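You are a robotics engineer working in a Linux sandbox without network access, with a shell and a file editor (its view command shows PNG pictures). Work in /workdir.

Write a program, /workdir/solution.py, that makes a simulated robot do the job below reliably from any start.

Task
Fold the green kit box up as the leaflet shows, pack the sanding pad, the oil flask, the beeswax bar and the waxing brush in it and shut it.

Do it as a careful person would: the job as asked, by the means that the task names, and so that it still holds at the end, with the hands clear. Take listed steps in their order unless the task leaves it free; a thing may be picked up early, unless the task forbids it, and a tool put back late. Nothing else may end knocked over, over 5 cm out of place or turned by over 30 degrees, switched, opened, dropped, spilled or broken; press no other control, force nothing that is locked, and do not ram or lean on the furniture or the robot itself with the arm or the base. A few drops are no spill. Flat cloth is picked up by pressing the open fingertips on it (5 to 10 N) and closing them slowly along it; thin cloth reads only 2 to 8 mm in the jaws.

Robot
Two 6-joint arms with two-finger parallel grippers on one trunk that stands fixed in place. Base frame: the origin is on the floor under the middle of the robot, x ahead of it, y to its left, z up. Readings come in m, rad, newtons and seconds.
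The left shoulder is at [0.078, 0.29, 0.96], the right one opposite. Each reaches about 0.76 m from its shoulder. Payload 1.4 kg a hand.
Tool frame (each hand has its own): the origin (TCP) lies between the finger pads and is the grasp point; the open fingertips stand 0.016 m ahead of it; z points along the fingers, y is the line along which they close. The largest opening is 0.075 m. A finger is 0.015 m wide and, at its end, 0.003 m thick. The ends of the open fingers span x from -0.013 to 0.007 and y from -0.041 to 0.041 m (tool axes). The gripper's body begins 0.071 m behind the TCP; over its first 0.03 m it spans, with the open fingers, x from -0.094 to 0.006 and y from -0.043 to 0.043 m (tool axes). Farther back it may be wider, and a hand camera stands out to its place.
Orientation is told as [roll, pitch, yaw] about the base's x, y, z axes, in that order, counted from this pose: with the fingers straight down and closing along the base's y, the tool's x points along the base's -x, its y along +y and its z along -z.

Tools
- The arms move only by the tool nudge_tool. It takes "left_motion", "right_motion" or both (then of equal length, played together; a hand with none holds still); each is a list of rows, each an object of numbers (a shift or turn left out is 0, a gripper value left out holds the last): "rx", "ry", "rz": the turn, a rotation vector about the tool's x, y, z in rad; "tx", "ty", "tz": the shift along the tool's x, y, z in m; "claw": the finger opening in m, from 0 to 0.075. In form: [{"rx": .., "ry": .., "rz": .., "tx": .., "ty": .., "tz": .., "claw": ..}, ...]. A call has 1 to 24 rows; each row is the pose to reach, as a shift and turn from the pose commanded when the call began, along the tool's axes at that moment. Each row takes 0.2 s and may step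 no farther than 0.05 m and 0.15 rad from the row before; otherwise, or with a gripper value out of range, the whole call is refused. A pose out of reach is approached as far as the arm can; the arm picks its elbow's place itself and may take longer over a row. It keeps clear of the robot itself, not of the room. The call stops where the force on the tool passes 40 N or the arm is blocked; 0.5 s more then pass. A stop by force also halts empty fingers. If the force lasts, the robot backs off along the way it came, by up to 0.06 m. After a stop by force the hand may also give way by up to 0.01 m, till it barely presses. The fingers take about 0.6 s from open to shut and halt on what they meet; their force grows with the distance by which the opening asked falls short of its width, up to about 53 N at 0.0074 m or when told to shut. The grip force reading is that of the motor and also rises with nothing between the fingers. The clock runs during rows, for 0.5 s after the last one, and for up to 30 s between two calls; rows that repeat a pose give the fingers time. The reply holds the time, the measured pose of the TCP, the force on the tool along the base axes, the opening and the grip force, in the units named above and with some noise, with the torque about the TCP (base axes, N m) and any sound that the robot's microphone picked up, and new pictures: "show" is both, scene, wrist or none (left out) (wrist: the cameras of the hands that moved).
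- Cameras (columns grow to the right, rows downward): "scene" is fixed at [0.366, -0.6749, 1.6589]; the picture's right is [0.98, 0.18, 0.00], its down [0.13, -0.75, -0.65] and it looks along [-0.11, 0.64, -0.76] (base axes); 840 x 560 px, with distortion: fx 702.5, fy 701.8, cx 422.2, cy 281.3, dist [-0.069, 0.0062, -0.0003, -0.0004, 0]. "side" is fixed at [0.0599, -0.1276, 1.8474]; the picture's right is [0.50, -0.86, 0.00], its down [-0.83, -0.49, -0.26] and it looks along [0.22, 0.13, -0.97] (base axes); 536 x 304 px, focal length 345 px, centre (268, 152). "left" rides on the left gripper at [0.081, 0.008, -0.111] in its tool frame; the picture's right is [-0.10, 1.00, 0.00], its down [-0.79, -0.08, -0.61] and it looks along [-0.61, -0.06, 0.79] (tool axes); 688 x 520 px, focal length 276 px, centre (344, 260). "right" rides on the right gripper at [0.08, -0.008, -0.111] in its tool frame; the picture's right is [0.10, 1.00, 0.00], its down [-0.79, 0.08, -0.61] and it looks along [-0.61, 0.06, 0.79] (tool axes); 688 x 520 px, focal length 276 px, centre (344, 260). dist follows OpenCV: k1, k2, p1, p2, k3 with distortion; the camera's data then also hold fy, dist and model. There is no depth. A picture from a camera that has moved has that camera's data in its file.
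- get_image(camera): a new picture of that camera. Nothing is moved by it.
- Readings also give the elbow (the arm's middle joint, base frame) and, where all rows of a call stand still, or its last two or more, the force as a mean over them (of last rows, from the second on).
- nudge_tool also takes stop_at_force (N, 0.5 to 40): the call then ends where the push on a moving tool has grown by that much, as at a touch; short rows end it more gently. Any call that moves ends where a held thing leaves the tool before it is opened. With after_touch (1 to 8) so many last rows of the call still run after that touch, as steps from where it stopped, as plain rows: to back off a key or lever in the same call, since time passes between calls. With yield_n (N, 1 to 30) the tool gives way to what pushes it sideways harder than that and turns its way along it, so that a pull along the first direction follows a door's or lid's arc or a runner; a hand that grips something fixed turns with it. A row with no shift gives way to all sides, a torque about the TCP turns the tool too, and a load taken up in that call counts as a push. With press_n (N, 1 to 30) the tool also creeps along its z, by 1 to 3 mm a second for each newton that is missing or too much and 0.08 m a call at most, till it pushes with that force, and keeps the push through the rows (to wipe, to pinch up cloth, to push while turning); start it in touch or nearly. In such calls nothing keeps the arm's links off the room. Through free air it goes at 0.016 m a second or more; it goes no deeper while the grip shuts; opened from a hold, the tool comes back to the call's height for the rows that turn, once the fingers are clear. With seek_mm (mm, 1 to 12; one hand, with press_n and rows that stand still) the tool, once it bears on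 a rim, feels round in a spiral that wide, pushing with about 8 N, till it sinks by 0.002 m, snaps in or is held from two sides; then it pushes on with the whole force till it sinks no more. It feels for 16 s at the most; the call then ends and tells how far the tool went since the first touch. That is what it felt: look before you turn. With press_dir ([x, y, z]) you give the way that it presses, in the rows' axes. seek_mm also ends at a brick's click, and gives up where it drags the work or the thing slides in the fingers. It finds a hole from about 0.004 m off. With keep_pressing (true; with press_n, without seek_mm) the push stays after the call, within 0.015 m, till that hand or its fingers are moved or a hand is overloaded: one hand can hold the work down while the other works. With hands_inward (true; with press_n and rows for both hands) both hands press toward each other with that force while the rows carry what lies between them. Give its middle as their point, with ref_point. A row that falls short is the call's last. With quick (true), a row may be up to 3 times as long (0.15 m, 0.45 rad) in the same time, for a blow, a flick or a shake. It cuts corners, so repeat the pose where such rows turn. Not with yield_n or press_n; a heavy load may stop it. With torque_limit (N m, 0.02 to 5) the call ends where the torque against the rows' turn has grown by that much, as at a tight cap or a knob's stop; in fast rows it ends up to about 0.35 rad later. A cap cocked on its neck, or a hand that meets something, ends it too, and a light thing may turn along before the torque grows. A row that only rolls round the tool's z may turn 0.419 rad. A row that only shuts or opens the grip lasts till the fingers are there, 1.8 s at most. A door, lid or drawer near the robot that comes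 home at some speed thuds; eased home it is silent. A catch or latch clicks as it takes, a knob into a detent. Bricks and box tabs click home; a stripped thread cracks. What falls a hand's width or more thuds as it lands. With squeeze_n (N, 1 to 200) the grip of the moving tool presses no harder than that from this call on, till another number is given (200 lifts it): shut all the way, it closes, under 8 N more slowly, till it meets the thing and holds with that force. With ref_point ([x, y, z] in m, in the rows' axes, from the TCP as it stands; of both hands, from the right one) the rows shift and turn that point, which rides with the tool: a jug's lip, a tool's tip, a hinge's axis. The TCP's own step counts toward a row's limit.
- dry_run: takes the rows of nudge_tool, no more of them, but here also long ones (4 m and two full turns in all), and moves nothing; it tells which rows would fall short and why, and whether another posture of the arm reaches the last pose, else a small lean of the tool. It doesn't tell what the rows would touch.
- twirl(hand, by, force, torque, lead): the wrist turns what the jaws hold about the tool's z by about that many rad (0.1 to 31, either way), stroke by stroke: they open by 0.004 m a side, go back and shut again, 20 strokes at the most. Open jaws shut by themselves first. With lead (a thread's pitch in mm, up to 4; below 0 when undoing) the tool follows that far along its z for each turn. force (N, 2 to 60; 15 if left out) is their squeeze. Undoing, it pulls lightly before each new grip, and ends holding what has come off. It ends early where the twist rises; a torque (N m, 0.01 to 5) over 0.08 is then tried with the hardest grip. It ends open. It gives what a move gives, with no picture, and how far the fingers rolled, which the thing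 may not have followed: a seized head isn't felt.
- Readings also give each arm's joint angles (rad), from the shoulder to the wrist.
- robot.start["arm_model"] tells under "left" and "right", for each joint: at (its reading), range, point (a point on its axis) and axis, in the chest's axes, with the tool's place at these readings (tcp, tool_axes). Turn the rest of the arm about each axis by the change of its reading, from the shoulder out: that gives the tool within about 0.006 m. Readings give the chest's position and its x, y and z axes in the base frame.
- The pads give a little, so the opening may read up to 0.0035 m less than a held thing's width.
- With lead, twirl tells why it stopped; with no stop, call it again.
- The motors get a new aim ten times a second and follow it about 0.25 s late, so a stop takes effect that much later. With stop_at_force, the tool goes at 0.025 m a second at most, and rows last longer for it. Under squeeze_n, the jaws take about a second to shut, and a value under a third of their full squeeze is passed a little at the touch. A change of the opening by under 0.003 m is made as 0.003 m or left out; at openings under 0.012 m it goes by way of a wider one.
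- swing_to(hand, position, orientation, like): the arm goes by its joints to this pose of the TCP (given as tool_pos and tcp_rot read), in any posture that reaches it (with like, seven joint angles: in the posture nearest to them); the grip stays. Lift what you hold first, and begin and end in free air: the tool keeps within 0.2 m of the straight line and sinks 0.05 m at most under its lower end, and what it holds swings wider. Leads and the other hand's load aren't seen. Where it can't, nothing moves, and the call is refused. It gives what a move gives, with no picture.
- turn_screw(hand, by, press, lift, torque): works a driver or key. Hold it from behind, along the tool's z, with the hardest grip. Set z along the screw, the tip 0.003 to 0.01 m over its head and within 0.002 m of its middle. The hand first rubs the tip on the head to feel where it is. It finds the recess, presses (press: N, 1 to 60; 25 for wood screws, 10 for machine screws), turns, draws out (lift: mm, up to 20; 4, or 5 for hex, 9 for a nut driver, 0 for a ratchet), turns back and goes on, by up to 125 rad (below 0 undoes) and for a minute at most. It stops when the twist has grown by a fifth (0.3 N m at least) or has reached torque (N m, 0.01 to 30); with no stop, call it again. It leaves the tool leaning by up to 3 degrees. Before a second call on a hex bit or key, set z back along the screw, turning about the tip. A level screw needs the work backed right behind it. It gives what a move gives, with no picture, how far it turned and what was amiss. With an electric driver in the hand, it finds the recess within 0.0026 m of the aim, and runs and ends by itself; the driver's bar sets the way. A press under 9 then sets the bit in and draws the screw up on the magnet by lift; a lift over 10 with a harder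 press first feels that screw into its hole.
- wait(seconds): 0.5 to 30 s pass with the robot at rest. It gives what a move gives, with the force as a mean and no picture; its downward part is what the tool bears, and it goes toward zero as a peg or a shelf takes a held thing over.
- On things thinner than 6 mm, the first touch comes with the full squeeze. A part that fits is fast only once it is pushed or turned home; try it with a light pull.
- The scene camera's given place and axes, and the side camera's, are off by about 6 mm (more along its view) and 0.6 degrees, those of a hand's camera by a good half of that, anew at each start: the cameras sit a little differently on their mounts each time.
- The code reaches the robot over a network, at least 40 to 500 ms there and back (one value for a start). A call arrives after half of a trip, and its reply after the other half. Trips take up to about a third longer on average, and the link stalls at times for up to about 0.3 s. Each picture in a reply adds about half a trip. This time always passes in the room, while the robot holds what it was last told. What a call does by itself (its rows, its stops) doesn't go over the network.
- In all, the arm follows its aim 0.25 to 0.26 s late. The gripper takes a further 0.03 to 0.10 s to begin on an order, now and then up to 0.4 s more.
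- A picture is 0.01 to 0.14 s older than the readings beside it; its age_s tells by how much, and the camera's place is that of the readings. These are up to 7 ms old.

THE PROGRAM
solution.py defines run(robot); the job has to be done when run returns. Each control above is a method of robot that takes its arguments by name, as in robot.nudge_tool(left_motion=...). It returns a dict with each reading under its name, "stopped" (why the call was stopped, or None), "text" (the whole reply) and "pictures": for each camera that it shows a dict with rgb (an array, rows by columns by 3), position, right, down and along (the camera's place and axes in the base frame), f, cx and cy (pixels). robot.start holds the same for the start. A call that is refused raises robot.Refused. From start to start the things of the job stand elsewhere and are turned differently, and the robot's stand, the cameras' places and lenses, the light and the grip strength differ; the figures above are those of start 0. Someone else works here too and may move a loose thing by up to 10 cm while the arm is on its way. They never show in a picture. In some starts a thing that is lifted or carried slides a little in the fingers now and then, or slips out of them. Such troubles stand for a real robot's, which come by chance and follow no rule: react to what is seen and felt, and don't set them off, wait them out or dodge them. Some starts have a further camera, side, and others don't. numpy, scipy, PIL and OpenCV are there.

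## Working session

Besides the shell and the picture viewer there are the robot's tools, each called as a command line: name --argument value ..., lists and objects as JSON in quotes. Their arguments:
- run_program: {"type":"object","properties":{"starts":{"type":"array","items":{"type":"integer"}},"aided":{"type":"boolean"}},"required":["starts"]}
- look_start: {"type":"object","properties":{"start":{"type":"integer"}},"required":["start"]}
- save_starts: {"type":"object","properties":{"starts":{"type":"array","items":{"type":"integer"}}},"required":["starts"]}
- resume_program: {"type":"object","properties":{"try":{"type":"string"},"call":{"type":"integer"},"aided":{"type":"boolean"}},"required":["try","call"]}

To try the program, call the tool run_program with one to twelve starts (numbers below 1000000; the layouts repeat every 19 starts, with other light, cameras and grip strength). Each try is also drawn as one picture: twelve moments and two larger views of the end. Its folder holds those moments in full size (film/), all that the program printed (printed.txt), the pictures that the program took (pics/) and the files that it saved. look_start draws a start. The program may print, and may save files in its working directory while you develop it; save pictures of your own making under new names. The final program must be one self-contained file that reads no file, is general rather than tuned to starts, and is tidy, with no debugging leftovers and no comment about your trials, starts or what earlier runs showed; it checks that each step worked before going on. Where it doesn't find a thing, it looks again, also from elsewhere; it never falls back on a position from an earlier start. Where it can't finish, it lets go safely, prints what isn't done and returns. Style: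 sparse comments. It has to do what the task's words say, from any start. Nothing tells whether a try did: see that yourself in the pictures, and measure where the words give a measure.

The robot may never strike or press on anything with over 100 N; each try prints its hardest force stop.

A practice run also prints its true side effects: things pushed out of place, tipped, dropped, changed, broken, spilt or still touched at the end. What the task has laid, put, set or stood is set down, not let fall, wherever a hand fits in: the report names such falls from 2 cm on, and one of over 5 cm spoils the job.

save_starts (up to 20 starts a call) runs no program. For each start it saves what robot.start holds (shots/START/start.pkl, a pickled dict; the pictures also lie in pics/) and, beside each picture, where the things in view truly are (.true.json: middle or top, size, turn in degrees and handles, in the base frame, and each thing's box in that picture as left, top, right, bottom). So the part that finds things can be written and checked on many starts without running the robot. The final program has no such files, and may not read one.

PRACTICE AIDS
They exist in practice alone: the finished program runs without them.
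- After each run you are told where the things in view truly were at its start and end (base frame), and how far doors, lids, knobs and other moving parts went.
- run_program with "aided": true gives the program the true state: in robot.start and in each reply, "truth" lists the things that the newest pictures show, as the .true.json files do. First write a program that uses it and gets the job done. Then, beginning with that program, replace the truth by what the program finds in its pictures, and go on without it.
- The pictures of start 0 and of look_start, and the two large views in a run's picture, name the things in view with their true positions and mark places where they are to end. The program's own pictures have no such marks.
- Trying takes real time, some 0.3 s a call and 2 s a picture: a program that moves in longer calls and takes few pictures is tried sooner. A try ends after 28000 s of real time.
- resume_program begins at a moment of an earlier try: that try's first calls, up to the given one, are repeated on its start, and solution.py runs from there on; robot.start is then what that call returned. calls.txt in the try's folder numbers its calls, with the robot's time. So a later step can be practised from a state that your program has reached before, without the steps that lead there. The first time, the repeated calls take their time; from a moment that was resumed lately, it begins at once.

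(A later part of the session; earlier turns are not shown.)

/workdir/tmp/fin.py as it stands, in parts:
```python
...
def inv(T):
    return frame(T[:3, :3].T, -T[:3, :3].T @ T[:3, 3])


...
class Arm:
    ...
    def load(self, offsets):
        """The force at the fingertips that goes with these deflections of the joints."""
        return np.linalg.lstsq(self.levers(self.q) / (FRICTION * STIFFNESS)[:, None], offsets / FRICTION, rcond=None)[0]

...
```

View /workdir/tmp/chk1.png

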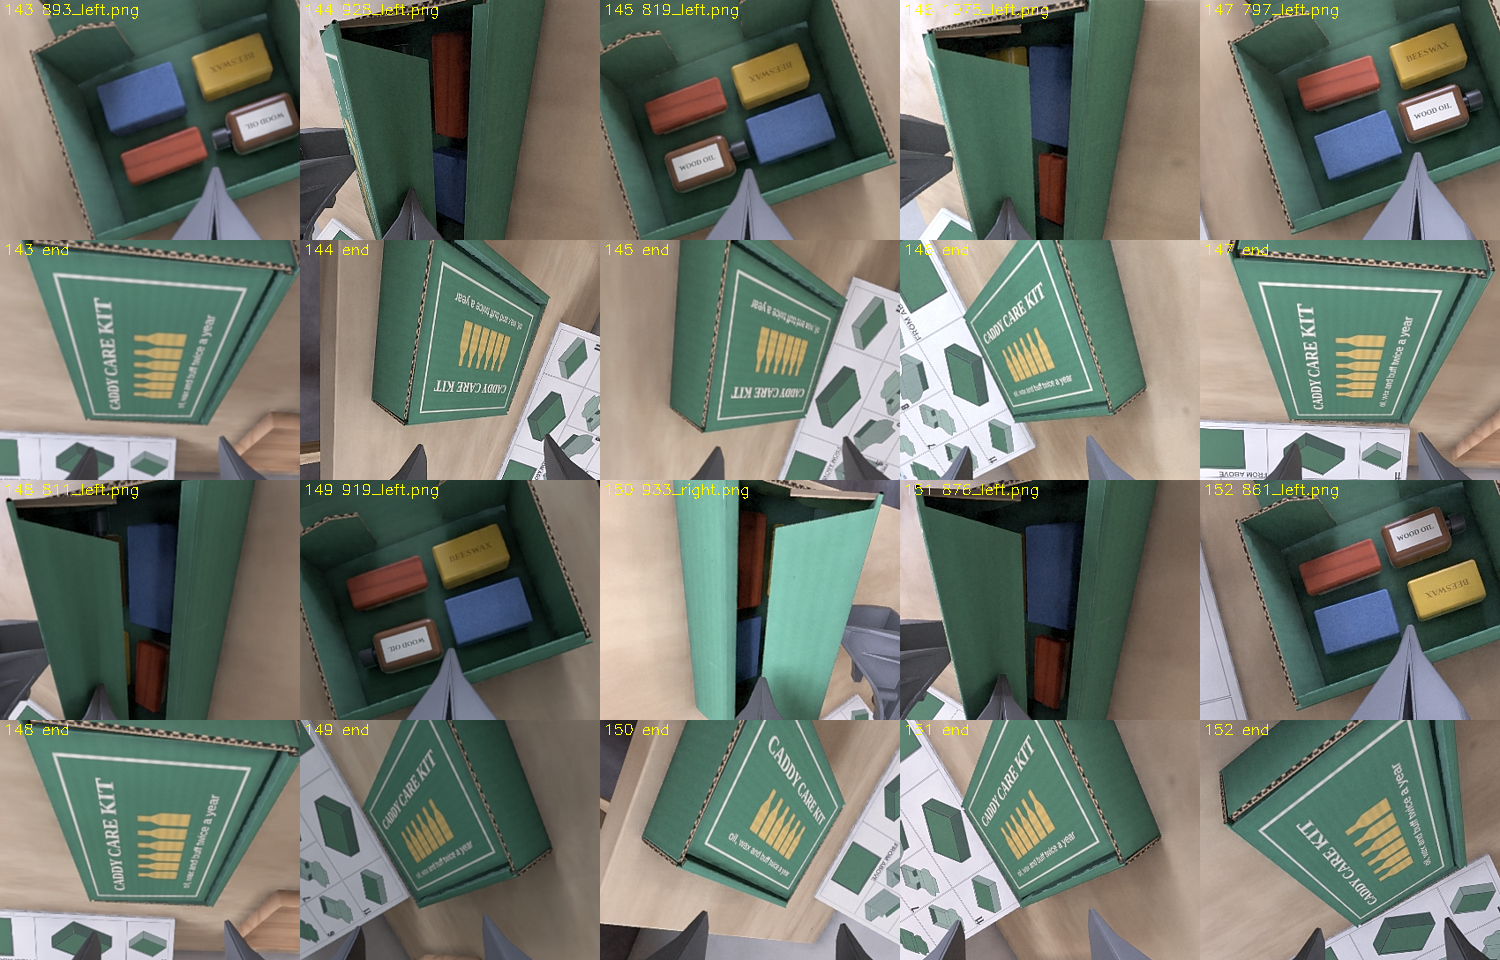

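View /workdir/tmp/chk2.png

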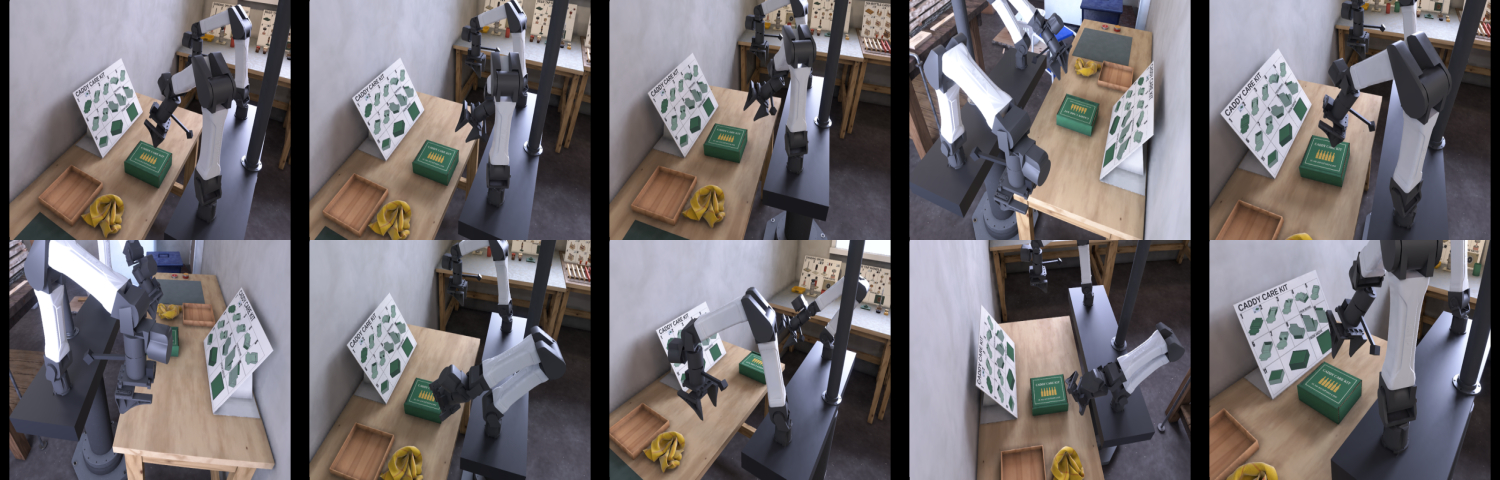

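```bash
cd /workdir; export OMP_NUM_THREADS=1; python3 - <<'E'
import glob,cv2,json,numpy as np
def masks(im):
    b,g,r=[im[...,i].astype(float)+8 for i in range(3)]
    return (g>1.2*r)&(g>1.02*b),(b>1.45*r)&(b>1.2*g),(r>1.7*g)&(r>1.7*b),(r>1.9*b)&(g>1.6*b)&(r<1.45*g)
def files(s): return [f for f in sorted(glob.glob(f'runs/058_start{s}/pics/*.png'),key=lambda f:int(f.split('/')[-1].split('_')[0])) if 'left' in f or 'right' in f]
A=[]
for s in (144,146,148,150,151):
    pick=None
    for f in files(s)[-22:]:
        im=cv2.imread(f); G,Bl,R,Y=masks(im)
        G=cv2.morphologyEx(G.astype('u1'),cv2.MORPH_OPEN,np.ones((5,5)))
        n,lab,st,_=cv2.connectedComponentsWithStats(cv2.dilate(G,np.ones((9,9))))
        if n<2: continue
        k=1+st[1:,4].argmax(); H=np.zeros_like(G); cv2.fillConvexPoly(H,cv2.convexHull(cv2.findNonZero((lab==k).astype('u1'))),1); H=H>0
        c=[(M&H).sum() for M in (Bl,R,Y)]
        if min(c)>700 and min(c)>.3*max(c): pick=f,im,np.argwhere((Bl|R|Y)&H).mean(0)[::-1]
    f,im,c=pick; x=int(np.clip(c[0],190,688-190)); y=int(np.clip(c[1],152,520-152))
    o=(255*(cv2.resize(im[y-152:y+152,x-190:x+190],(300,240),interpolation=cv2.INTER_AREA)/255.)**.75).astype('u1'); cv2.putText(o,f'{s} '+f.split('/')[-1],(3,14),0,.5,(0,255,255),1); A.append(o)
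cv2.imwrite('tmp/chk1.png',np.hstack(A))
lid={143:(.401,.117),144:(.39,.147),145:(.42,.142),146:(.429,.179),147:(.399,.121),148:(.408,.12),149:(.392,.164),150:(.423,-.134),151:(.375,.146),152:(.376,.181)}
for s,(bx,by) in lid.items():
    f=files(s)[-1]; j=json.load(open(f[:-4]+'.json')); sg=1 if 'left' in f else -1
    Rw=np.array([j['right'],j['down'],j['along']]).T
    Rt=np.array([[-.1*sg,1,0],[-.79,-.08*sg,-.61],[-.61,-.06*sg,.79]]).T
    R=Rw@np.linalg.inv(Rt); tcp=np.array(j['position'])-R@[.081,.008*sg,-.111]
    pts=[tcp+R@[x,y,z] for x,y,z in [(0,.041,.016),(0,-.041,.016),(-.094,.043,-.071),(-.094,-.043,-.071),(.006,.043,-.071),(.006,-.043,-.071)]]
    d=min(np.linalg.norm(np.maximum(0,np.abs(p-[bx,by,.768])-[.093,.082,.028])) for p in pts)
    print(s,f.split('/')[-1],'gap to box %.0f mm'%(d*1000))
E
```

```text
143 957_left.png gap to box 86 mm
144 953_left.png gap to box 71 mm
145 882_left.png gap to box 82 mm
146 1100_left.png gap to box 83 mm
147 860_left.png gap to box 92 mm
148 836_left.png gap to box 86 mm
149 982_left.png gap to box 79 mm
150 967_right.png gap to box 82 mm
151 901_left.png gap to box 62 mm
152 924_left.png gap to box 75 mm
```

View /workdir/tmp/chk1.png

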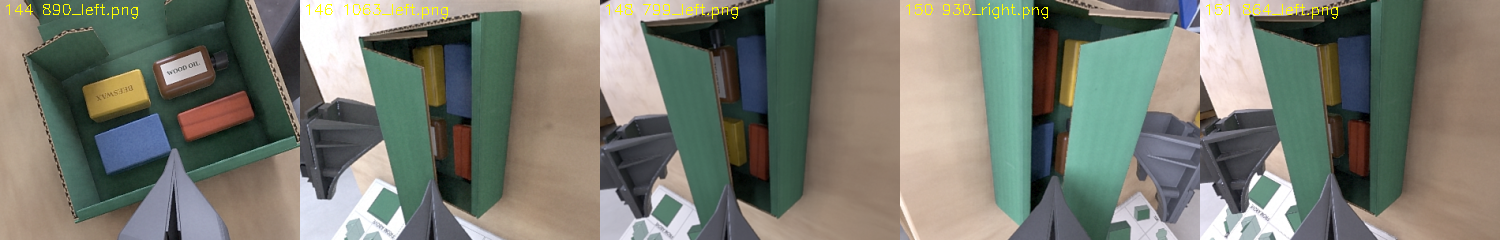

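```bash
cd /workdir; for d in runs/058_*; do cmp -s $d/solution.py solution.py || echo "differs: $d"; done; grep -nE "print\(|open\(|pickle|truth|import |start [0-9]|TODO" solution.py | grep -v is_open
```

```text
2:import re
3:from contextlib import suppress
4:from functools import cache, partial
5:from itertools import product
7:import numpy as np
8:import cv2
9:from scipy.ndimage import map_coordinates
10:from scipy.spatial import ConvexHull
11:from scipy.spatial.distance import cdist
12:from scipy.spatial.transform import Rotation as Rot
2605:            print(f'Stopped: {why}. Not done: ' + ', '.join(what for what, _ in JOB[done:]) + '.')
```

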